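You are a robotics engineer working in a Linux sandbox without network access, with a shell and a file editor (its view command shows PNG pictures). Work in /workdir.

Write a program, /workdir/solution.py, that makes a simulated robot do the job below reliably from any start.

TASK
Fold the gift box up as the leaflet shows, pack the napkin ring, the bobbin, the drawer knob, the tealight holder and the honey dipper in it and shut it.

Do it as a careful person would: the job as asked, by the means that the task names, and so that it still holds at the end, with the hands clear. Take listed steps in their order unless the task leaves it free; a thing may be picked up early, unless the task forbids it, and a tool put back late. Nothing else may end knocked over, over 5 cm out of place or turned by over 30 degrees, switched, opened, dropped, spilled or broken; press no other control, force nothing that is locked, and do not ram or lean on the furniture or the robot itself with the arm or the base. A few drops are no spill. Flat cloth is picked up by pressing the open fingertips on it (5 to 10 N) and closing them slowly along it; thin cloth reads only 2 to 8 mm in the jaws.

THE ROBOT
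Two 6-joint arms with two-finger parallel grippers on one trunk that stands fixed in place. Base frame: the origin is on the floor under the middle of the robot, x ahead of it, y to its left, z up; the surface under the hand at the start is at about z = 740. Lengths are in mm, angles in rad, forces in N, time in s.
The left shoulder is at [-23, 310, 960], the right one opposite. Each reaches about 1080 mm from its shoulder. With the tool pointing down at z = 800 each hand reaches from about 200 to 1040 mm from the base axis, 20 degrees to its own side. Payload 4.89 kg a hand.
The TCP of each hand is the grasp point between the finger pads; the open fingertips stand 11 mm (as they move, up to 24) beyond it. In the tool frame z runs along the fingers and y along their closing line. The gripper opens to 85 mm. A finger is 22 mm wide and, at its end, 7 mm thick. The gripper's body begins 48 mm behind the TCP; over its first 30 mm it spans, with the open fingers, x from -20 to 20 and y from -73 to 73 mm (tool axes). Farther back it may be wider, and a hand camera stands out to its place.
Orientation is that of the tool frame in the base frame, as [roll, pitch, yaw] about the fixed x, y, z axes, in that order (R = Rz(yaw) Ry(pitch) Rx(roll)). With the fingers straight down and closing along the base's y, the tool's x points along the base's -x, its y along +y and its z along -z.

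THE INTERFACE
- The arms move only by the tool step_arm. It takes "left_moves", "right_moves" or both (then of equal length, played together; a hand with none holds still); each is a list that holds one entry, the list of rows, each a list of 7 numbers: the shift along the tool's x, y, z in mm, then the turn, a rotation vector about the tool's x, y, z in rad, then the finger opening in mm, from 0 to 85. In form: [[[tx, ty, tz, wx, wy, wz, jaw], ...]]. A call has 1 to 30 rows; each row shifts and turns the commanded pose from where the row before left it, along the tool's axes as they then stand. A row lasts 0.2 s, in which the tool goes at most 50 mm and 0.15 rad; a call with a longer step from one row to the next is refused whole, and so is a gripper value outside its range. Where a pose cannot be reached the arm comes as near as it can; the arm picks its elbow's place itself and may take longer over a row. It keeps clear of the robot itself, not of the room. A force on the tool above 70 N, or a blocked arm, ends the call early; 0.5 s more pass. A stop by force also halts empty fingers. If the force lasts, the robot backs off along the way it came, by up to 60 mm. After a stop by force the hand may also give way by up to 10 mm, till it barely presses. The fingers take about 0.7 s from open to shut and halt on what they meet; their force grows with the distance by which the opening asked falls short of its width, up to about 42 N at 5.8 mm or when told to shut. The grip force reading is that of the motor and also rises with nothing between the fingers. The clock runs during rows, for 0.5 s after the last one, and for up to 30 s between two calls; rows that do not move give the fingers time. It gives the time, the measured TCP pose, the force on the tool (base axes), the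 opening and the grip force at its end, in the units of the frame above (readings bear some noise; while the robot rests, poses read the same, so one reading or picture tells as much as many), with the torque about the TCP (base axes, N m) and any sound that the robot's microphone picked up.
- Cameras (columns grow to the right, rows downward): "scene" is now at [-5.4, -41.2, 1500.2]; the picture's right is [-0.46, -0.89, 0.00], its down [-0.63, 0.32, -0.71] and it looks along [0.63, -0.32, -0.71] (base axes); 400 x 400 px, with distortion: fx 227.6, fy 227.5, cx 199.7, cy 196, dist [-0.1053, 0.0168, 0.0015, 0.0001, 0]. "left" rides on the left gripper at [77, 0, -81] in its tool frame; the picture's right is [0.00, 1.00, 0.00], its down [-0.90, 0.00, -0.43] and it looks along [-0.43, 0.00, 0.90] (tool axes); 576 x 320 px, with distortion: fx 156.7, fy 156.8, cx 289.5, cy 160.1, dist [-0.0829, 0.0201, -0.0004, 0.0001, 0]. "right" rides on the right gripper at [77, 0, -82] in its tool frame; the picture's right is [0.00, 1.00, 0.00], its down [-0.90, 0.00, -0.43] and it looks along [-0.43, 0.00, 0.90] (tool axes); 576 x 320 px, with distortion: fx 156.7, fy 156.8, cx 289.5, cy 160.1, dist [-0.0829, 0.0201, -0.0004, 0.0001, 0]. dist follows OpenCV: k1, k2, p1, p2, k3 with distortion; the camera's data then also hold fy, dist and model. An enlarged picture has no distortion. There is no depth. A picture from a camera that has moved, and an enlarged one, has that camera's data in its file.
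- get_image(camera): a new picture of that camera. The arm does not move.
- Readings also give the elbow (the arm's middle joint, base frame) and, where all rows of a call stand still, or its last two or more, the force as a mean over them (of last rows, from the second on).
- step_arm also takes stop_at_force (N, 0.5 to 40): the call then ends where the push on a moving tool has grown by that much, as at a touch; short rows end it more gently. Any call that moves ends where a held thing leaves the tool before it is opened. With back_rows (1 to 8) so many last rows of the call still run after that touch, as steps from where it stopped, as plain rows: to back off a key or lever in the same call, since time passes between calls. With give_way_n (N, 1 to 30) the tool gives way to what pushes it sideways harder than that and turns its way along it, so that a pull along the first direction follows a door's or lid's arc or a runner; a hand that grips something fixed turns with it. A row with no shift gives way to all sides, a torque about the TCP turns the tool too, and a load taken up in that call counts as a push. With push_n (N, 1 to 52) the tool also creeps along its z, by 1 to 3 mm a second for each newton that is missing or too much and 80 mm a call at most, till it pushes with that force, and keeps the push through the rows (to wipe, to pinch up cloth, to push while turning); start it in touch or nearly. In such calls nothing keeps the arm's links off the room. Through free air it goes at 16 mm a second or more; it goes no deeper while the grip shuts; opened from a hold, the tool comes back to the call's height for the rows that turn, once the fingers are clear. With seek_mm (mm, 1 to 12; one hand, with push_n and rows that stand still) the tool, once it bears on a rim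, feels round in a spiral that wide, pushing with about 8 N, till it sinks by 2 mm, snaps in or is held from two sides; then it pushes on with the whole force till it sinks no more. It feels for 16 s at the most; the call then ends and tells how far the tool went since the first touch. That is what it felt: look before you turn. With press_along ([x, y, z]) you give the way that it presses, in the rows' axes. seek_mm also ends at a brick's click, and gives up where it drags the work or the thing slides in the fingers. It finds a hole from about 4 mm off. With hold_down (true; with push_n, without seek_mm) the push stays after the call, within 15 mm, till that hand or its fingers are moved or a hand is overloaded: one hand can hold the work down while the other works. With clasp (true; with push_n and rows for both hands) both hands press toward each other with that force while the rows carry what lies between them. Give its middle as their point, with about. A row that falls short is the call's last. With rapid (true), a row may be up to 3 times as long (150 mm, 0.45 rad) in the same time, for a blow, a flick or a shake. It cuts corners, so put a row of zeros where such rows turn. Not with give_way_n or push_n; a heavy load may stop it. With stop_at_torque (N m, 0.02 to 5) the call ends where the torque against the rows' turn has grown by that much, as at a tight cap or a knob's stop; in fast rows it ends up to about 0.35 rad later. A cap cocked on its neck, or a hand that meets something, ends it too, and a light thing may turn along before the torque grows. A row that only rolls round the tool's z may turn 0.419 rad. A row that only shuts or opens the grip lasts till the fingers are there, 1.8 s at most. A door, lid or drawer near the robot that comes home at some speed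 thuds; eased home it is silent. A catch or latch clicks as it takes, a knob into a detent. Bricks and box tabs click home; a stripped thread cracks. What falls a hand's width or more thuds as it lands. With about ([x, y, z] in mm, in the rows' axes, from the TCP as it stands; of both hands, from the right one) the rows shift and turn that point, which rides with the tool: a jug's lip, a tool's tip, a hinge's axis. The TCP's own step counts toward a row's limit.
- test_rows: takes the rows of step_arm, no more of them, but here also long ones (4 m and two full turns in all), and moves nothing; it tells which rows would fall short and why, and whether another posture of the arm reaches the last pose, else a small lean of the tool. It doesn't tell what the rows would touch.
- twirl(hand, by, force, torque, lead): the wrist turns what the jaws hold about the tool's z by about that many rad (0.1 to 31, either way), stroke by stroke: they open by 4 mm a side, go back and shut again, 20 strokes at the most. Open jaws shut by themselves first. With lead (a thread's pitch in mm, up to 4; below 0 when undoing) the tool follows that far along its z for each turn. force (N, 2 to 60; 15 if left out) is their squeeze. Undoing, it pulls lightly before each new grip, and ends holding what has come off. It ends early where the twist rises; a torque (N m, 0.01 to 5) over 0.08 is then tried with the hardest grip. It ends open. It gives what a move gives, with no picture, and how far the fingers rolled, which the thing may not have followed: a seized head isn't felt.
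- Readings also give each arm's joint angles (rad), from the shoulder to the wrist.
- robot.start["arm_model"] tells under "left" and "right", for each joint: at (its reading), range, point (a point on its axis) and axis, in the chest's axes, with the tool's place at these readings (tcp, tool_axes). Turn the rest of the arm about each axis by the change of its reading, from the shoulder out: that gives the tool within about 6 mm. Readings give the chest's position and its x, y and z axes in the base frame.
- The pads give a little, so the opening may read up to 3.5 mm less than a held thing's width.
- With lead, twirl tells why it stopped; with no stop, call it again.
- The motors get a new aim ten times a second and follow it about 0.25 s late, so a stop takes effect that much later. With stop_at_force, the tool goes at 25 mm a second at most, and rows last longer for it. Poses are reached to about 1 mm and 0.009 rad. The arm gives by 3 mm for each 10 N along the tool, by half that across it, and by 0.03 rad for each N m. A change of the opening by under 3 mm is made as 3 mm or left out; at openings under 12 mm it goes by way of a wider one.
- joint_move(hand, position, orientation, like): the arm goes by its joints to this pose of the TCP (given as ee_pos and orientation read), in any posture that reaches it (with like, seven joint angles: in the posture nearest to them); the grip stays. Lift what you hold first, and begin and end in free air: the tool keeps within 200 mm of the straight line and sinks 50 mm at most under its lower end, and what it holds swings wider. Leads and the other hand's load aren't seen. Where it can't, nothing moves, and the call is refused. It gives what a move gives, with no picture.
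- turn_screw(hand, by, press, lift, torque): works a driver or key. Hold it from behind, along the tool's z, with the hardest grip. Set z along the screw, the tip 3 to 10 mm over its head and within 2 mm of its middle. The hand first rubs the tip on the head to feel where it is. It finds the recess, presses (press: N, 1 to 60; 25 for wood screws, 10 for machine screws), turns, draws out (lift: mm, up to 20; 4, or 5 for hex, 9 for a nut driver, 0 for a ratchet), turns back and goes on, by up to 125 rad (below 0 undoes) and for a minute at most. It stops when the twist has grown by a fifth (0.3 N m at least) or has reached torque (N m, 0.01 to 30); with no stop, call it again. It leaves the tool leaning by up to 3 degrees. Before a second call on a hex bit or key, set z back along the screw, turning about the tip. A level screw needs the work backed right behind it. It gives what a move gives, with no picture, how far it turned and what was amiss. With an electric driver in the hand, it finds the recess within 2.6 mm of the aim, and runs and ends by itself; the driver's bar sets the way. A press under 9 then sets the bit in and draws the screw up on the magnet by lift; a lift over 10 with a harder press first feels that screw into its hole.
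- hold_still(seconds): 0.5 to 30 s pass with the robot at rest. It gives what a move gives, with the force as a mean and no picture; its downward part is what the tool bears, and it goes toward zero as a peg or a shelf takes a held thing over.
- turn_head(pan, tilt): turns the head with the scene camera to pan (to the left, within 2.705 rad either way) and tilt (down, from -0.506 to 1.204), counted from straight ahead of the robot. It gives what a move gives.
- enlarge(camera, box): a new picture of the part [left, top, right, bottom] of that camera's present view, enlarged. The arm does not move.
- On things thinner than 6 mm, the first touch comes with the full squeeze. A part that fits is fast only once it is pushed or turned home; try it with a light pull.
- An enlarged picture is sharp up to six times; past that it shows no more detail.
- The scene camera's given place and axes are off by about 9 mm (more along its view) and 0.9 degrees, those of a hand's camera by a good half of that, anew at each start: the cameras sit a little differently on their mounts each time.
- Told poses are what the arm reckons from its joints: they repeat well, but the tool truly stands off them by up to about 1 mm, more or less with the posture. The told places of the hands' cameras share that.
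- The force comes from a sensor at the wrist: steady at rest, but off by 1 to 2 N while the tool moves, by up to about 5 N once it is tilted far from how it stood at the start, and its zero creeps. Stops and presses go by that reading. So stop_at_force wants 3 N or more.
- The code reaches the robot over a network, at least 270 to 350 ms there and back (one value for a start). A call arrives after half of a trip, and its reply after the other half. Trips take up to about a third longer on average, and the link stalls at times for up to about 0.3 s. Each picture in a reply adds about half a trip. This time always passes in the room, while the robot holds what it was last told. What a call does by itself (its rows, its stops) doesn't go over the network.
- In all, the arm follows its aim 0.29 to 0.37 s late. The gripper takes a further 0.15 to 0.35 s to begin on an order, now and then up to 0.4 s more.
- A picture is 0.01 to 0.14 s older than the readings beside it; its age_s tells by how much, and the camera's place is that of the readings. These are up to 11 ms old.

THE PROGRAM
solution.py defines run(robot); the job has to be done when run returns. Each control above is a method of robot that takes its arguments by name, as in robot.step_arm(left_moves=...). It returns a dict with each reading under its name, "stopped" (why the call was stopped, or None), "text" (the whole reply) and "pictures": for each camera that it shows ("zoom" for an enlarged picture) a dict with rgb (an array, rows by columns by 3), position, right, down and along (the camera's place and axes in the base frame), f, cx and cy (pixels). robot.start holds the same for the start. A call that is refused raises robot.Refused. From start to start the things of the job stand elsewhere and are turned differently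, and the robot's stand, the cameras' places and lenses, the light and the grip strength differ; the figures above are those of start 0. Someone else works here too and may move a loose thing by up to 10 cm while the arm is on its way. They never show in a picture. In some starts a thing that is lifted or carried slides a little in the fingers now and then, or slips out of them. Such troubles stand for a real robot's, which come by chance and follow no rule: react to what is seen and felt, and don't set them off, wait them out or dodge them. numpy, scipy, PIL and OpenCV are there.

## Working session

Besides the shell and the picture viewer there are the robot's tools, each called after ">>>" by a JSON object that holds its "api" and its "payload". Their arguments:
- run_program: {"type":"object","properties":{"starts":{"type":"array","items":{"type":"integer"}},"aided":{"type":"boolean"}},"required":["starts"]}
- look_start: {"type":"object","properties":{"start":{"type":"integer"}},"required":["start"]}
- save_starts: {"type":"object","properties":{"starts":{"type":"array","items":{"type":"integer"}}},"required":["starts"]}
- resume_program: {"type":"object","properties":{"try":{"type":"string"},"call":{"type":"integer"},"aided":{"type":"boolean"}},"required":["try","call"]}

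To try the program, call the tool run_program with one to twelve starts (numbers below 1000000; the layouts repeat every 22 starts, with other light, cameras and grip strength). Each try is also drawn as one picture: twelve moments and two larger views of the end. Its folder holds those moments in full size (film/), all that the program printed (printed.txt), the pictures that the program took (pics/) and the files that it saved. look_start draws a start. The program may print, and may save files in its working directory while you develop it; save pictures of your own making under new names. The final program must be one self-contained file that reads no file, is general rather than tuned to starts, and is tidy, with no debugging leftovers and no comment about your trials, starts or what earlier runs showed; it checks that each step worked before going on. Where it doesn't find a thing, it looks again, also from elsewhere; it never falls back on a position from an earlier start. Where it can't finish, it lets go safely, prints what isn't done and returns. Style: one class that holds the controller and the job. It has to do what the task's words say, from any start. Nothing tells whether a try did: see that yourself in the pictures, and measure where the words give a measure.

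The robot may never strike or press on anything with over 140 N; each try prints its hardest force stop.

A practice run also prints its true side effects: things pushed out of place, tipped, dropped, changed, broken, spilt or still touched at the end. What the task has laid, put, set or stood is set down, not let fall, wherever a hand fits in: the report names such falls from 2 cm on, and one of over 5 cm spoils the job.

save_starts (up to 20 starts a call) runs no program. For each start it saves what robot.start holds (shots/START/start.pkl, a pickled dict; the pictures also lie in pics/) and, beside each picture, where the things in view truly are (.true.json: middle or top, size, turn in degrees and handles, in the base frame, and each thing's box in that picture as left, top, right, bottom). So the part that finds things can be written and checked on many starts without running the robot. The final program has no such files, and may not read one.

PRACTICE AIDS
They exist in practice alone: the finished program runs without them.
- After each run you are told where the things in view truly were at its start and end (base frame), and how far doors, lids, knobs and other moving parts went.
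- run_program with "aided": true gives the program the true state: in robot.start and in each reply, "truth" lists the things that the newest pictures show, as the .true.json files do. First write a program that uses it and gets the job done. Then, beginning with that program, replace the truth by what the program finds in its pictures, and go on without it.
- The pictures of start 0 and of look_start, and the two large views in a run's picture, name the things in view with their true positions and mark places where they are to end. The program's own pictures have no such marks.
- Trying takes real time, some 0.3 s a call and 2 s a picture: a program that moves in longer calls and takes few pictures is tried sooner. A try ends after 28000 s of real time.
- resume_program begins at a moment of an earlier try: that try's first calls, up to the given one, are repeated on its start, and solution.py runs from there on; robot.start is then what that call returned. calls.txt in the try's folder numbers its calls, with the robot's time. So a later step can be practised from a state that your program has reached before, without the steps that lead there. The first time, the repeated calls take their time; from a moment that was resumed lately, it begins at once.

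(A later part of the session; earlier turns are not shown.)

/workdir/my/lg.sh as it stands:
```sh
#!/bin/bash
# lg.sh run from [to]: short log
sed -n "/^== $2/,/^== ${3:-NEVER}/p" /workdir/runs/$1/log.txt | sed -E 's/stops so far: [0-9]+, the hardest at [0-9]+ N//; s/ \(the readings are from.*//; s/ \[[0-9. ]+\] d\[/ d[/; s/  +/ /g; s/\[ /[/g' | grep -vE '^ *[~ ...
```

>>> {"api": "run_program", "payload": {"starts": [3,10,19,1,2,5], "aided": true}}

```text
start 3: the program ran to its end; ended at 241 s after 105 calls; force stops 0; side effects: none; picture: runs/072_start3/film.png
truly, at the start (base frame, mm): gift box middle [753.0, 306.0, 741.0], turned 39.0 degrees; napkin ring middle [921.0, 231.0, 754.0], turned 8.0 degrees; gift box inside top [752.0, 308.0, 743.0], turned 39.0 degrees; bobbin middle [955.0, 328.0, 752.0], turned 171.0 degrees; drawer knob middle [951.0, 115.0, 752.0], turned -108.0 degrees; tealight holder middle [1038.0, 282.0, 751.0], turned 34.0 degrees; honey dipper middle [774.0, 54.0, 751.0], turned 35.0 degrees; gift box lid middle [599.0, 499.0, 741.0], turned to 0.0 degrees (shut 90.0, open 0.0); gift box back wall middle [674.0, 405.0, 741.0], turned to -0.0 degrees (shut 90.0, open 0.0); gift box right lid wing middle [683.0, 571.0, 741.0], turned to 0.0 degrees (shut 90.0, open 0.0); gift box left lid wing middle [510.0, 432.0, 741.0], turned to 0.0 degrees (shut 90.0, open 0.0); gift box right back ear middle [768.0, 479.0, 741.0], turned to 0.0 degrees (shut 90.0, open 0.0); gift box left back ear middle [580.0, 329.0, 741.0], turned to 0.0 degrees (shut 90.0, open 0.0); gift box lid flap middle [526.0, 589.0, 741.0], turned to 0.0 degrees (shut 90.0, open 0.0); gift box right side middle [847.0, 382.0, 741.0],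 turned to 0.0 degrees (shut 90.0, open 0.0); gift box left side middle [658.0, 231.0, 741.0], turned to 0.0 degrees (shut 90.0, open 0.0)
truly, at the end (base frame, mm): gift box middle [626.0, 272.0, 742.0], turned 34.0 degrees; napkin ring middle [863.0, 23.0, 751.0], turned 7.0 degrees; gift box inside top [625.0, 273.0, 743.0], turned 34.0 degrees; bobbin middle [955.0, 328.0, 752.0], turned 171.0 degrees; drawer knob middle [951.0, 115.0, 752.0], turned -108.0 degrees; tealight holder middle [1038.0, 282.0, 751.0], turned 34.0 degrees; honey dipper middle [866.0, 417.0, 751.0], turned 124.0 degrees; gift box lid flap middle [426.0, 574.0, 742.0], turned to 0.0 degrees (shut 90.0, open 0.0); gift box lid middle [490.0, 477.0, 742.0], turned to -0.4 degrees (shut 90.0, open 0.0); gift box left lid wing middle [396.0, 418.0, 742.0], turned to 0.0 degrees (shut 90.0, open 0.0); gift box right lid wing middle [581.0, 541.0, 742.0], turned to 0.0 degrees (shut 90.0, open 0.0); gift box left back ear middle [467.0, 309.0, 767.0], turned to -40.9 degrees (shut 90.0, open 0.0)
truly, parts that move: gift box lid turns from 90 (shut) to 0 (open) degrees: 0 at the start, -0.4 to 0 on the way, -0.4 at the end; gift box back wall turns from 90 (shut) to 0 (open) degrees: -0 at the start, -0 to 0.4 on the way, 0.3 at the end; gift box right lid wing turns from 90 (shut) to 0 (open) degrees: 0 at the start, 0 to 0 on the way, 0 at the end; gift box left lid wing turns from 90 (shut) to 0 (open) degrees: 0 at the start, 0 to 0 on the way, 0 at the end; gift box right back ear turns from 90 (shut) to 0 (open) degrees: 0 at the start, -78 to 0 on the way, -44.4 at the end; gift box left back ear turns from 90 (shut) to 0 (open) degrees: 0 at the start, -72.7 to 0 on the way, -40.9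 at the end; gift box lid flap turns from 90 (shut) to 0 (open) degrees: 0 at the start, 0 to 0 on the way, 0 at the end; gift box right side turns from 90 (shut) to 0 (open) degrees: 0 at the start, 0 to 160.6 on the way, 95.7 at the end
Trying again: there is no free way for the arms.
Trying again: there is no free way for the arms.
Trying again: there is no free way for the arms.
Trying again: there is no free way for the arms.
Trying again: there is no free way for the arms.
Trying again: there is no free way for the arms.
Trying again: there is no free way for the arms.
Not done: right front ear; left front ear; right back ear; left back ear; front wall; right lid wing; lid flap; left lid wing; back wall; honey dipper; tealight holder; napkin ring; bobbin; drawer knob; shut

start 10: the program ran to its end; ended at 823 s after 308 calls; force stops 0; side effects: none; picture: runs/072_start10/film.png
truly, at the start (base frame, mm): gift box middle [576.0, 468.0, 742.0], turned 68.0 degrees; napkin ring middle [876.0, 293.0, 751.0], turned 143.0 degrees; gift box inside top [575.0, 468.0, 743.0], turned 68.0 degrees; bobbin middle [999.0, 379.0, 752.0], turned 4.0 degrees; drawer knob middle [972.0, 251.0, 752.0], turned -117.0 degrees; tealight holder middle [923.0, 178.0, 751.0], turned -179.0 degrees; honey dipper middle [822.0, 80.0, 751.0], turned 81.0 degrees; gift box back wall middle [460.0, 515.0, 742.0], turned to -0.1 degrees (shut 90.0, open 0.0); gift box left back ear middle [415.0, 404.0, 742.0], turned to -0.0 degrees (shut 90.0, open 0.0); gift box left side middle [531.0, 356.0, 742.0], turned to -0.0 degrees (shut 90.0, open 0.0); gift box right back ear middle [506.0, 627.0, 742.0], turned to -0.0 degrees (shut 90.0, open 0.0); gift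 box right side middle [622.0, 579.0, 742.0], turned to -0.0 degrees (shut 90.0, open 0.0); gift box lid middle [348.0, 561.0, 741.0], turned to 0.1 degrees (shut 90.0, open 0.0); gift box front wall middle [693.0, 420.0, 742.0], turned to -0.0 degrees (shut 90.0, open 0.0); gift box left lid wing middle [303.0, 459.0, 741.0], turned to 0.0 degrees (shut 90.0, open 0.0); gift box left front ear middle [649.0, 308.0, 742.0], turned to -0.0 degrees (shut 90.0, open 0.0)
truly, at the end (base frame, mm): gift box middle [639.0, 300.0, 742.0], turned 44.0 degrees; napkin ring middle [901.0, 94.0, 751.0], turned 144.0 degrees; gift box inside top [638.0, 301.0, 743.0], turned 44.0 degrees; bobbin middle [999.0, 379.0, 752.0], turned 4.0 degrees; drawer knob middle [972.0, 251.0, 752.0], turned -117.0 degrees; tealight holder middle [923.0, 178.0, 751.0], turned -179.0 degrees; honey dipper middle [1052.0, 307.0, 751.0], turned -9.0 degrees; gift box inner wall middle [718.0, 218.0, 803.0], turned to 26.1 degrees (shut 90.0, open 0.0); gift box wall top middle [729.0, 206.0, 782.0], turned to 55.4 degrees (shut 90.0, open 0.0); gift box front wall middle [720.0, 216.0, 760.0], turned to 51.3 degrees (shut 90.0, open 0.0); gift box right front ear middle [757.0, 274.0, 765.0], turned to 87.5 degrees (shut 90.0, open 0.0); gift box left back ear middle [519.0, 326.0, 765.0], turned to 81.9 degrees (shut 90.0, open 0.0); gift box left front ear middle [659.0, 182.0, 765.0], turned to 87.5 degrees (shut 90.0, open 0.0); gift box right back ear middle [620.0, 422.0, 765.0], turned to 82.8 degrees (shut 90.0, open 0.0); gift box back wall middle [553.0, 391.0, 742.0], turned to 0.0 degrees (shut 90.0, open 0.0); gift box left side middle [570.0, 234.0, 766.0], turned to 90.2 degrees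 (shut 90.0, open 0.0)
truly, parts that move: gift box back wall turns from 90 (shut) to 0 (open) degrees: -0.1 at the start, -0.1 to 0.5 on the way, 0 at the end; gift box left back ear turns from 90 (shut) to 0 (open) degrees: -0 at the start, -77.3 to 158.8 on the way, 81.9 at the end; gift box left side turns from 90 (shut) to 0 (open) degrees: -0 at the start, -0 to 160.4 on the way, 90.2 at the end; gift box right back ear turns from 90 (shut) to 0 (open) degrees: -0 at the start, -78.9 to 160.3 on the way, 82.8 at the end; gift box right side turns from 90 (shut) to 0 (open) degrees: -0 at the start, -0 to 161.2 on the way, 90.1 at the end; gift box lid turns from 90 (shut) to 0 (open) degrees: 0.1 at the start, -0.6 to 0.1 on the way, 0 at the end; gift box front wall turns from 90 (shut) to 0 (open) degrees: -0 at the start, -0 to 93.3 on the way, 51.3 at the end; gift box left lid wing turns from 90 (shut) to 0 (open) degrees: 0 at the start, 0 to 0 on the way, 0 at the end
Trying again: the holding hand found nothing to press on.
Trying again: the inner wall does not pass the ears.
Trying again: a hand could not reach its place.
Trying again: the inner wall does not pass the ears.
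Trying again: the inner wall does not pass the ears.
Trying again: the inner wall does not pass the ears.
Trying again: the inner wall does not pass the ears.
Trying again: the inner wall does not pass the ears.
The hands stay where they are: there is no free way for the arms.
Not done: front wall; right lid wing; lid flap; left lid wing; back wall; honey dipper; tealight holder; napkin ring; bobbin; drawer knob; shut

start 19: the program ran to its end; ended at 742 s after 292 calls; force stops 0; side effects: none; picture: runs/072_start19/film.png
truly, at the start (base frame, mm): gift box middle [698.0, -213.0, 741.0], turned -2.0 degrees; napkin ring middle [708.0, -513.0, 751.0], turned 176.0 degrees; gift box inside top [698.0, -211.0, 743.0], turned -2.0 degrees; bobbin middle [540.0, -464.0, 752.0], turned -68.0 degrees; drawer knob middle [755.0, -591.0, 752.0], turned 63.0 degrees; tealight holder middle [794.0, -505.0, 751.0], turned 171.0 degrees; honey dipper middle [880.0, -387.0, 751.0], turned 97.0 degrees; gift box left back ear middle [582.0, -84.0, 741.0], turned to 0.0 degrees (shut 90.0, open 0.0); gift box left lid wing middle [596.0, 40.0, 741.0], turned to 0.0 degrees (shut 90.0, open 0.0); gift box back wall middle [703.0, -87.0, 741.0], turned to -0.0 degrees (shut 90.0, open 0.0); gift box lid middle [707.0, 33.0, 741.0], turned to 0.0 degrees (shut 90.0, open 0.0); gift box left side middle [578.0, -209.0, 741.0], turned to 0.0 degrees (shut 90.0, open 0.0); gift box lid flap middle [711.0, 149.0, 741.0], turned to 0.0 degrees (shut 90.0, open 0.0); gift box right lid wing middle [818.0, 32.0, 741.0], turned to 0.0 degrees (shut 90.0, open 0.0); gift box right back ear middle [823.0, -92.0, 741.0], turned to 0.0 degrees (shut 90.0,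 open 0.0); gift box left front ear middle [573.0, -336.0, 741.0], turned to -0.0 degrees (shut 90.0, open 0.0)
truly, at the end (base frame, mm): gift box middle [570.0, -143.0, 741.0], turned 3.0 degrees; napkin ring middle [613.0, -140.0, 754.0], turned -137.0 degrees; gift box inside top [570.0, -141.0, 743.0], turned 3.0 degrees; bobbin middle [555.0, -188.0, 755.0], turned -104.0 degrees; drawer knob middle [597.0, -185.0, 755.0], turned 126.0 degrees; tealight holder middle [527.0, -147.0, 754.0], turned -154.0 degrees; honey dipper middle [567.0, -77.0, 754.0], turned -177.0 degrees; vane middle [545.0, 483.0, 768.0], turned -90.0 degrees; vane middle [601.0, 483.0, 768.0], turned -90.0 degrees; vane hub middle [570.0, 655.0, 749.0], turned -90.0 degrees; vane middle [657.0, 483.0, 768.0], turned -90.0 degrees
truly, parts that move: gift box left back ear turns from 90 (shut) to 0 (open) degrees: 0 at the start, -76.4 to 157.2 on the way, 89.4 at the end; gift box left lid wing turns from 90 (shut) to 0 (open) degrees: 0 at the start, 0 to 171.1 on the way, 95.3 at the end; gift box back wall turns from 90 (shut) to 0 (open) degrees: -0 at the start, -0.1 to 90.5 on the way, 87.4 at the end; gift box lid turns from 90 (shut) to 0 (open) degrees: 0 at the start, -0.6 to 93.1 on the way, 93.1 at the end; gift box left side turns from 90 (shut) to 0 (open) degrees: 0 at the start, 0 to 160.2 on the way, 89.3 at the end; gift box lid flap turns from 90 (shut) to 0 (open) degrees: 0 at the start, 0 to 129.8 on the way, 86.5 at the end; gift box right lid wing turns from 90 (shut) to 0 (open) degrees: 0 at the start, 0 to 172 on the way, 96.8 at the end; gift box right back ear turns from 90 (shut) to 0 (open) degrees: 0 at the start, -78.3 to 158.7 on the way, 89.4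 at the end
Trying again: the box is not where it was.
The box is folded, packed and shut.

start 1: the program ran to its end; ended at 505 s after 224 calls; force stops 0; side effects: none; picture: runs/072_start1/film.png
truly, at the start (base frame, mm): gift box middle [645.0, 525.0, 742.0], turned 90.0 degrees; napkin ring middle [965.0, 378.0, 751.0], turned -121.0 degrees; gift box inside top [643.0, 525.0, 743.0], turned 90.0 degrees; bobbin middle [815.0, 161.0, 752.0], turned 18.0 degrees; drawer knob middle [1050.0, 190.0, 752.0], turned 20.0 degrees; tealight holder middle [887.0, 342.0, 751.0], turned -85.0 degrees; honey dipper middle [896.0, 135.0, 751.0], turned 70.0 degrees; gift box back wall middle [519.0, 526.0, 742.0], turned to -0.1 degrees (shut 90.0, open 0.0); gift box right back ear middle [520.0, 647.0, 742.0], turned to -0.0 degrees (shut 90.0, open 0.0); gift box lid middle [398.0, 527.0, 741.0], turned to 0.1 degrees (shut 90.0, open 0.0); gift box right lid wing middle [396.0, 638.0, 741.0], turned to 0.0 degrees (shut 90.0, open 0.0); gift box left back ear middle [519.0, 406.0, 742.0], turned to -0.0 degrees (shut 90.0, open 0.0); gift box right side middle [645.0, 646.0, 742.0], turned to -0.0 degrees (shut 90.0, open 0.0); gift box left lid wing middle [395.0, 416.0, 741.0], turned to 0.0 degrees (shut 90.0, open 0.0); gift box left side middle [644.0, 405.0, 742.0], turned to -0.0 degrees (shut 90.0, open 0.0); gift box lid flap middle [282.0, 527.0, 741.0], turned to -0.0 degrees (shut 90.0, open 0.0)
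truly, at the end (base frame, mm): gift box middle [677.0, 324.0, 742.0], turned 46.0 degrees; napkin ring middle [1015.0, 354.0, 751.0], turned -120.0 degrees; gift box inside top [676.0, 325.0, 743.0], turned 46.0 degrees; bobbin middle [963.0, 234.0, 752.0], turned 63.0 degrees; drawer knob middle [1050.0, 190.0, 752.0], turned 20.0 degrees; tealight holder middle [661.0, 719.0, 751.0], turned -40.0 degrees; honey dipper middle [897.0, 85.0, 751.0], turned 162.0 degrees; gift box lid flap middle [415.0, 574.0, 742.0], turned to 0.0 degrees (shut 90.0, open 0.0); gift box lid middle [499.0, 494.0, 741.0], turned to -0.0 degrees (shut 90.0, open 0.0); gift box left lid wing middle [420.0, 416.0, 742.0], turned to 0.0 degrees (shut 90.0, open 0.0); gift box right lid wing middle [573.0, 577.0, 742.0], turned to 0.0 degrees (shut 90.0, open 0.0); gift box left back ear middle [514.0, 324.0, 767.0], turned to -43.6 degrees (shut 90.0, open 0.0)
truly, parts that move: gift box back wall turns from 90 (shut) to 0 (open) degrees: -0.1 at the start, -0.1 to 0.6 on the way, -0 at the end; gift box right back ear turns from 90 (shut) to 0 (open) degrees: -0 at the start, -78.9 to 0.1 on the way, -45 at the end; gift box lid turns from 90 (shut) to 0 (open) degrees: 0.1 at the start, -0.7 to 0.1 on the way, -0 at the end; gift box right lid wing turns from 90 (shut) to 0 (open) degrees: 0 at the start, 0 to 0 on the way, 0 at the end; gift box left back ear turns from 90 (shut) to 0 (open) degrees: -0 at the start, -76.9 to -0 on the way, -43.6 at the end; gift box right side turns from 90 (shut) to 0 (open) degrees: -0 at the start, -0 to 161 on the way, 91.5 at the end; gift box left lid wing turns from 90 (shut) to 0 (open) degrees: 0 at the start, 0 to 0 on the way, 0 at the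 end; gift box left side turns from 90 (shut) to 0 (open) degrees: -0 at the start, -0 to 160.3 on the way, 95.4 at the end
Trying again: the holding hand found nothing to press on.
Trying again: the holding hand found nothing to press on.
Trying again: the holding hand found nothing to press on.
Trying again: the holding hand found nothing to press on.
Trying again: there is no free way for the arms.
Trying again: there is no free way for the arms.
Trying again: there is no free way for the arms.
Trying again: there is no free way for the arms.
Trying again: there is no free way for the arms.
Trying again: there is no free way for the arms.
Trying again: there is no free way for the arms.
Not done: left front ear; right back ear; left back ear; front wall; right lid wing; lid flap; left lid wing; back wall; honey dipper; tealight holder; napkin ring; bobbin; drawer knob; shut

start 2: the program ran to its end; ended at 773 s after 304 calls; force stops 0; side effects: none; picture: runs/072_start2/film.png
truly, at the start (base frame, mm): gift box middle [690.0, 434.0, 742.0], turned 58.0 degrees; napkin ring middle [879.0, 126.0, 751.0], turned 33.0 degrees; gift box inside top [688.0, 435.0, 743.0], turned 58.0 degrees; bobbin middle [808.0, 172.0, 752.0], turned -179.0 degrees; tealight holder middle [985.0, 297.0, 751.0], turned -122.0 degrees; honey dipper middle [987.0, 150.0, 751.0], turned -140.0 degrees; gift box lid middle [480.0, 563.0, 741.0], turned to 0.1 degrees (shut 90.0, open 0.0); gift box back wall middle [582.0, 500.0, 742.0], turned to -0.1 degrees (shut 90.0, open 0.0); gift box left lid wing middle [419.0, 470.0, 741.0], turned to 0.0 degrees (shut 90.0, open 0.0); gift box left back ear middle [520.0, 397.0, 742.0], turned to -0.0 degrees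 (shut 90.0, open 0.0); gift box right lid wing middle [535.0, 659.0, 741.0], turned to 0.0 degrees (shut 90.0, open 0.0); gift box lid flap middle [381.0, 624.0, 741.0], turned to -0.0 degrees (shut 90.0, open 0.0); gift box right back ear middle [646.0, 602.0, 742.0], turned to -0.0 degrees (shut 90.0, open 0.0); gift box left side middle [626.0, 331.0, 742.0], turned to -0.0 degrees (shut 90.0, open 0.0); gift box right side middle [753.0, 537.0, 742.0], turned to -0.0 degrees (shut 90.0, open 0.0); gift box left front ear middle [735.0, 264.0, 742.0], turned to -0.0 degrees (shut 90.0, open 0.0)
truly, at the end (base frame, mm): gift box middle [599.0, 271.0, 742.0], turned 44.0 degrees; napkin ring middle [879.0, 126.0, 751.0], turned 33.0 degrees; gift box inside top [598.0, 273.0, 743.0], turned 44.0 degrees; bobbin middle [811.0, 81.0, 752.0], turned -179.0 degrees; drawer knob middle [887.0, 256.0, 752.0], turned 56.0 degrees; tealight holder middle [985.0, 297.0, 751.0], turned -122.0 degrees; honey dipper middle [987.0, 150.0, 751.0], turned -140.0 degrees; gift box lid flap middle [348.0, 532.0, 742.0], turned to 0.0 degrees (shut 90.0, open 0.0); gift box right lid wing middle [506.0, 528.0, 742.0], turned to 0.0 degrees (shut 90.0, open 0.0); gift box lid middle [428.0, 449.0, 741.0], turned to 0.0 degrees (shut 90.0, open 0.0); gift box left lid wing middle [346.0, 374.0, 742.0], turned to 0.0 degrees (shut 90.0, open 0.0); gift box right back ear middle [579.0, 392.0, 765.0], turned to 84.9 degrees (shut 90.0, open 0.0); gift box back wall middle [512.0, 362.0, 742.0], turned to -0.0 degrees (shut 90.0, open 0.0)
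truly, parts that move: gift box lid turns from 90 (shut) to 0 (open) degrees: 0.1 at the start, -0.6 to 0.1 on the way, 0 at the end; gift box back wall turns from 90 (shut) to 0 (open) degrees: -0.1 at the start, -0.1 to 0.6 on the way, -0 at the end; gift box left lid wing turns from 90 (shut) to 0 (open) degrees: 0 at the start, 0 to 0 on the way, 0 at the end; gift box left back ear turns from 90 (shut) to 0 (open) degrees: -0 at the start, -76.7 to 159.4 on the way, 85.5 at the end; gift box right lid wing turns from 90 (shut) to 0 (open) degrees: 0 at the start, 0 to 0 on the way, 0 at the end; gift box lid flap turns from 90 (shut) to 0 (open) degrees: -0 at the start, -0 to -0 on the way, 0 at the end; gift box right back ear turns from 90 (shut) to 0 (open) degrees: -0 at the start, -78.9 to 159 on the way, 84.9 at the end; gift box left side turns from 90 (shut) to 0 (open) degrees: -0 at the start, -0 to 160.2 on the way, 90.2 at the end
Trying again: the inner wall does not pass the ears.
Trying again: the inner wall does not pass the ears.
Trying again: the inner wall does not pass the ears.
Trying again: the inner wall does not pass the ears.
Trying again: the inner wall does not pass the ears.
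Trying again: the inner wall does not pass the ears.
Trying again: the inner wall does not pass the ears.
Not done: front wall; right lid wing; lid flap; left lid wing; back wall; honey dipper; tealight holder; napkin ring; bobbin; drawer knob; shut

start 5: the program ran to its end; ended at 598 s after 208 calls; force stops 0; side effects: none; picture: runs/072_start5/film.png
truly, at the start (base frame, mm): gift box middle [699.0, 420.0, 742.0], turned 23.0 degrees; napkin ring middle [845.0, 39.0, 751.0], turned -7.0 degrees; gift box inside top [698.0, 421.0, 743.0], turned 23.0 degrees; bobbin middle [939.0, 270.0, 752.0], turned 171.0 degrees; drawer knob middle [973.0, 146.0, 752.0], turned -112.0 degrees; tealight holder middle [1026.0, 200.0, 751.0], turned -174.0 degrees; honey dipper middle [882.0, 130.0, 751.0], turned -31.0 degrees; gift box left back ear middle [539.0, 489.0, 742.0], turned to -0.0 degrees (shut 90.0, open 0.0); gift box left lid wing middle [500.0, 608.0, 741.0], turned to 0.0 degrees (shut 90.0, open 0.0); gift box back wall middle [650.0, 536.0, 742.0], turned to -0.1 degrees (shut 90.0, open 0.0); gift box lid middle [604.0, 647.0, 741.0], turned to 0.1 degrees (shut 90.0, open 0.0); gift box left side middle [587.0, 373.0, 742.0], turned to -0.0 degrees (shut 90.0, open 0.0); gift box right back ear middle [762.0, 582.0, 742.0], turned to -0.0 degrees (shut 90.0, open 0.0); gift box lid flap middle [559.0, 754.0, 741.0], turned to -0.0 degrees (shut 90.0, open 0.0); gift box right lid wing middle [705.0, 693.0, 741.0], turned to 0.0 degrees (shut 90.0, open 0.0); gift box right side middle [810.0, 466.0, 742.0], turned to -0.0 degrees (shut 90.0, open 0.0)
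truly, at the end (base frame, mm): gift box middle [625.0, 310.0, 742.0], turned 43.0 degrees; napkin ring middle [845.0, 39.0, 751.0], turned -7.0 degrees; gift box inside top [624.0, 312.0, 743.0], turned 43.0 degrees; bobbin middle [939.0, 270.0, 752.0], turned 171.0 degrees; drawer knob middle [973.0, 146.0, 752.0], turned -112.0 degrees; tealight holder middle [1026.0, 200.0, 751.0], turned -174.0 degrees; honey dipper middle [882.0, 130.0, 751.0], turned -31.0 degrees; gift box lid flap middle [377.0, 574.0, 742.0], turned to 0.0 degrees (shut 90.0, open 0.0); gift box lid middle [456.0, 490.0, 741.0], turned to 0.0 degrees (shut 90.0, open 0.0); gift box right lid wing middle [535.0, 568.0, 742.0], turned to 0.0 degrees (shut 90.0, open 0.0); gift box left lid wing middle [374.0, 416.0, 742.0], turned to 0.1 degrees (shut 90.0, open 0.0); gift box right back ear middle [607.0, 432.0, 765.0], turned to 83.2 degrees (shut 90.0, open 0.0); gift box left back ear middle [505.0, 337.0, 765.0], turned to 82.4 degrees (shut 90.0, open 0.0); gift box back wall middle [539.0, 402.0, 742.0], turned to -0.0 degrees (shut 90.0, open 0.0)
truly, parts that move: gift box left back ear turns from 90 (shut) to 0 (open) degrees: -0 at the start, -76.4 to 158.8 on the way, 82.4 at the end; gift box left lid wing turns from 90 (shut) to 0 (open) degrees: 0 at the start, 0 to 0.1 on the way, 0.1 at the end; gift box back wall turns from 90 (shut) to 0 (open) degrees: -0.1 at the start, -0.1 to 0.6 on the way, -0 at the end; gift box lid turns from 90 (shut) to 0 (open) degrees: 0.1 at the start, -0.7 to 0.1 on the way, 0 at the end; gift box left side turns from 90 (shut) to 0 (open) degrees: -0 at the start, -0 to 160.2 on the way, 90.2 at the end; gift box right back ear turns from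 90 (shut) to 0 (open) degrees: -0 at the start, -78.9 to 161.2 on the way, 83.2 at the end; gift box lid flap turns from 90 (shut) to 0 (open) degrees: -0 at the start, -0 to -0 on the way, 0 at the end; gift box right lid wing turns from 90 (shut) to 0 (open) degrees: 0 at the start, 0 to 0 on the way, 0 at the end
Trying again: a hand could not reach its place.
Trying again: a hand could not reach its place.
Trying again: the holding hand found nothing to press on.
Trying again: the holding hand found nothing to press on.
Trying again: the holding hand found nothing to press on.
Trying again: the holding hand found nothing to press on.
Trying again: the holding hand found nothing to press on.
Trying again: the holding hand found nothing to press on.
Trying again: the holding hand found nothing to press on.
Not done: right lid wing; lid flap; left lid wing; back wall; honey dipper; tealight holder; napkin ring; bobbin; drawer knob; shut
```

```bash
cd /workdir; X='fit \[' W=150 my/lg.sh 072_start2 "front wall" | sed -n '1,2p;8,24p'; echo; X='fit \[' W=150 my/lg.sh 072_start5 "right lid wing" | head -12;  grep -h -B3 'could not reach' runs/072_start5/log.txt runs/072_start10/log.txt | grep '!' | cut -c1-220
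```

```text
== front wall #138 t=363 cpu=15
plan left 2 spot [0. 50.] az 140 tilt 35 room 23 cpu 0.8
up #152 401.1 L [0.3 -108.3 94.2] F [1 -2 3] j0 hold41 d[0.6 2.6] -0.4 LS=82 RS=82 LFE=89 FW=86 WT=9 IW=15 RFE=89
over #153 404.9 L [0.3 -72.3 81.6] F [-1 -6 9] j0 hold41 d[0.6 2.6] -0.5 LFE=113 FW=93 WT=55 IW=26 RFE=119
back #154 406.2 L [-0.1 -72.7 80.2] F [0 2 9] j0 hold41 d[0.6 2.7] -0.5 WT=57 RFE=115
stopped #155 408.7 L [0.2 -74.5 71.1] F [-1 0 7] j0 hold40 d[0.7 2.6] -0.4 LS=90 RS=90 LFE=90 FW=89 WT=96 IW=21 RFE=90
back #156 410.3 L [0.2 -75.7 75.4] F [-1 -1 4] j0 hold41 d[0.6 2.6] -0.4 FW=87 WT=81 IW=19
stopped #157 412.5 L [0.1 -75.3 71.2] F [-1 1 7] j0 hold41 d[0.6 2.6] -0.4 WT=96 IW=22
back #158 414.3 L [0. -79.5 76. ] F [0 0 4] j0 hold41 d[0.6 2.6] -0.4 FW=82 WT=83 IW=20
stopped #159 416.3 L [0.4 -78.7 74.3] F [0 -1 5] j0 hold40 d[0.6 2.6] -0.4 WT=88
back #160 418.3 L [0.6 -72. 76.2] F [1 -2 3] j0 hold41 d[0.6 2.6] -0.5 FW=90 WT=76
stopped #161 421.2 L [0.7 -71.1 60.1] F [1 4 4] j0 hold41 d[0.6 2.7] -0.5 WT=97 IW=50 tab [33. 7.7]
PRINT Trying again: the inner wall does not pass the ears.
 WRONG {'front wall': (65, 51.2)}
== front wall #167 t=438 cpu=22
plan left 2 spot [0. 50.] az 140 tilt 35 room 24 cpu 0.8
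held #171 451.7 L [-0.2 -221.3 100.5] F [0 0 1] j0 hold21 d[-1.2 0.6] -0.1 LFE=87 FW=51 WT=55 IW=26 RFE=87
up #175 462.1 L [-0.2 -110.5 94.3] F [1 1 3] j0 hold40 d[-0.4 0.9] -0.2 FW=38 WT=68 IW=31
over #176 465.8 L [-0.5 -72.4 77.5] F [0 -1 2] j0 hold41 d[-0.4 1.1] -0.2 FW=66 WT=78 IW=34

== right lid wing #160 t=453 cpu=22
plan left 1 spot [-50. 185.] az 220 tilt 35 room 24 cpu 0.5
PRINT Trying again: the holding hand found nothing to press on.
== right lid wing #167 t=474 cpu=22
plan left 1 spot [-50. 185.] az 220 tilt 35 room 24 cpu 0.5
PRINT Trying again: the holding hand found nothing to press on.
moves [] #174 494.5 L [47.7 249.9 216.4] F [0 0 0] j85 d[-1.1 0.5] -0.0 tab [7.4 2.1]
== right lid wing #174 t=494 cpu=23
plan left 1 spot [-50. 185.] az 220 tilt 35 room 24 cpu 0.6
PRINT Trying again: the holding hand found nothing to press on.
== right lid wing #181 t=516 cpu=24
plan left 1 spot [-50. 185.] az 220 tilt 35 room 24 cpu 0.5
   ! 409.9 heard: click, click
   ! 412.9 left hand out of reach, approached as far as the arm can: row 1 (row 1: the arm can't take that pose from this posture; short by 0.0 mm and 0.07 rad)
   ! 420.3 right hand out of reach, approached as far as the arm can: row 1 (row 1: the arm would meet the other arm; short by 6.0 mm and 0.0 rad)
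   ! 467.0 right hand out of reach, approached as far as the arm can: row 1 (row 1: the arm would meet the other arm; short by 9.0 mm and 0.0 rad)
```

```bash
cd /workdir; X='fit \[' W=190 my/lg.sh 072_start5 "front wall" "right lid" | sed -n '2p;13,40p'; grep -B2 -A3 'meet the other' runs/072_start10/log.txt | cut -c1-170; echo; for r in 3 1; do grep -A3 -m1 'no free way' runs/072_start$r/log.txt >/dev/null;  grep -B4 -m1 'no free way' runs/072_start$r/log.txt | cut -c1-150; done
```

```text
plan left 2 spot [0. 50.] az 140 tilt 35 room 24 cpu 0.5
stopped #130 370.6 L [0.1 -74.4 72.1] F [0 0 7] j0 hold41 d[1.1 4.4] -0.5 LS=90 FW=88 RFE=90 WT=95 IW=18 LFE=90
back #131 372.3 L [0.1 -76.2 75.9] F [-1 -1 5] j0 hold41 d[1.1 4.2] -0.5 FW=86 WT=82 IW=16
stopped #132 374.3 L [0.3 -76.1 73.8] F [-1 0 6] j0 hold41 d[1.2 4.2] -0.4 WT=90
back #133 376.1 L [0.3 -69.4 76.1] F [0 -2 3] j0 hold41 d[1.1 4.3] -0.4 FW=90 WT=77
down #134 378.9 L [0.8 -70.9 57. ] F [1 8 10] j0 hold41 d[1.1 4.3] -0.4 WT=98 IW=58 tab [26.5 3.6]
off #136 387.2 L [-0.2 -158.8 137.6] F [0 0 -1] j0 hold41 d[1.5 4. ] -0.6 RS=90 FW=53 RFE=88 WT=57 IW=33
on #137 394.2 L [0.3 -89.6 72.9] F [1 0 1] j56 hold41 d[1.5 4. ] -0.7 FW=89 RFE=90
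rolled #138 398.1 L [-0.1 -82.5 45.3] F [0 0 5] j32 hold41 d[1.5 4.2] -0.7 WT=97 IW=50 tab [33.2 7.4]
nipped #140 404.7 L [-0.2 -90.9 46.9] F [0 -8 9] j15 hold41 d[1.8 4. ] -0.7 WT=69 IW=111 tab [6.3 3. ]
rock -4 #141 407.3 L [0. -92.9 47.7] F [-1 -3 6] j10 hold41 d[1.7 3.9] -0.8 WT=60 IW=119 tab [6.3 3.9]
 ! 409.9 heard: click, click
rock -19 #142 409.9 L [0. -90.2 46.5] F [3 -8 4] j16 hold41 d[1.9 4.1] -0.9 WT=80 IW=100 tab [6.2 1.6]
 ! 412.9 left hand out of reach, approached as far as the arm can: row 1 (row 1: the arm can't take that pose from this posture; short by 0.0 mm and 0.07 rad)
PRINT Trying again: a hand could not reach its place.
 ! 420.3 right hand out of reach, approached as far as the arm can: row 1 (row 1: the arm would meet the other arm; short by 6.0 mm and 0.0 rad)
PRINT Trying again: a hand could not reach its place.
moves [('drag', array([-1.7, -22. , -0. ]))] #151 437.3 d[-1.5 -1.4] 0.1 WT=77 IW=102 tab [7.4 2.1]
moves [] #160 453.0 d[-1.3 0. ] 0.2 tab [7.4 2.1]
== front wall #160 t=453 cpu=22
== right lid wing #160 t=453 cpu=22
stopped  #172 462.7 L [  1.2 -70.8  59.7] F [0 4 4] j0 hold42 d[0.3 3.7] -0.4 WT=97 IW=52 tab [31.3  6.3]
PRINT Trying again: the inner wall does not pass the ears.
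   ! 467.0 right hand out of reach, approached as far as the arm can: row 1 (row 1: the arm would meet the other arm; short by 9.0 mm and 0.0 rad)
PRINT Trying again: a hand could not reach its place.
   fit [177] ok [(243, 455)] [2.2 2.1 0.3] d[-2.7  5. ] -0.1 FW 0(51)+-8.0 | LBE 92(82) LFE 72(88) WT 0(55) IW 0(26) RFE 76(88)
   fit [177] ok [(289, 373)] [2.1 2.  0.2] d[-2.1  5.9] 0.0 FW 69(51)+-0.9 | LBE 92(82) LFE 72(88) WT 0(55) IW 0(26) RFE 76(88)

   fit [84] ok [(450, 580)] [1.5 1.5 0.1] d[ 2.2 -0.3] -0.3 LS 95(95)+-0.4 LFE -41(-41)+-0.7 LBE -40(-41)+-0.7 |
   fit [84] ok [(452, 579)] [1.5 1.5 0.1] d[ 2.1 -0.3] -0.3 LS 95(95)+-0.4 LFE -41(-41)+-0.7 LBE -40(-41)+-0.7 |
== right front ear  #84 t=201 cpu=10
plan left 0 spot [-40.  70.] az 180 tilt 25 room 24 cpu 0.5
PRINT Trying again: there is no free way for the arms.
   fit [186] ok [(450, 491)] [1.5 1.5 0.1] d[-2.5 -2.2] -0.0 RFE 78(78)+-5.5 RS 90(89)+-0.7 |
   fit [186] ok [(451, 491)] [1.5 1.5 0.1] d[-2.5 -2.2] -0.0 RFE 81(78)+-5.9 RS 90(89)+-0.7 |
== left front ear  #186 t=439 cpu=22
plan left 1 spot [ 0. 70.] az 140 tilt 45 room 7 cpu 0.4
PRINT Trying again: there is no free way for the arms.
```

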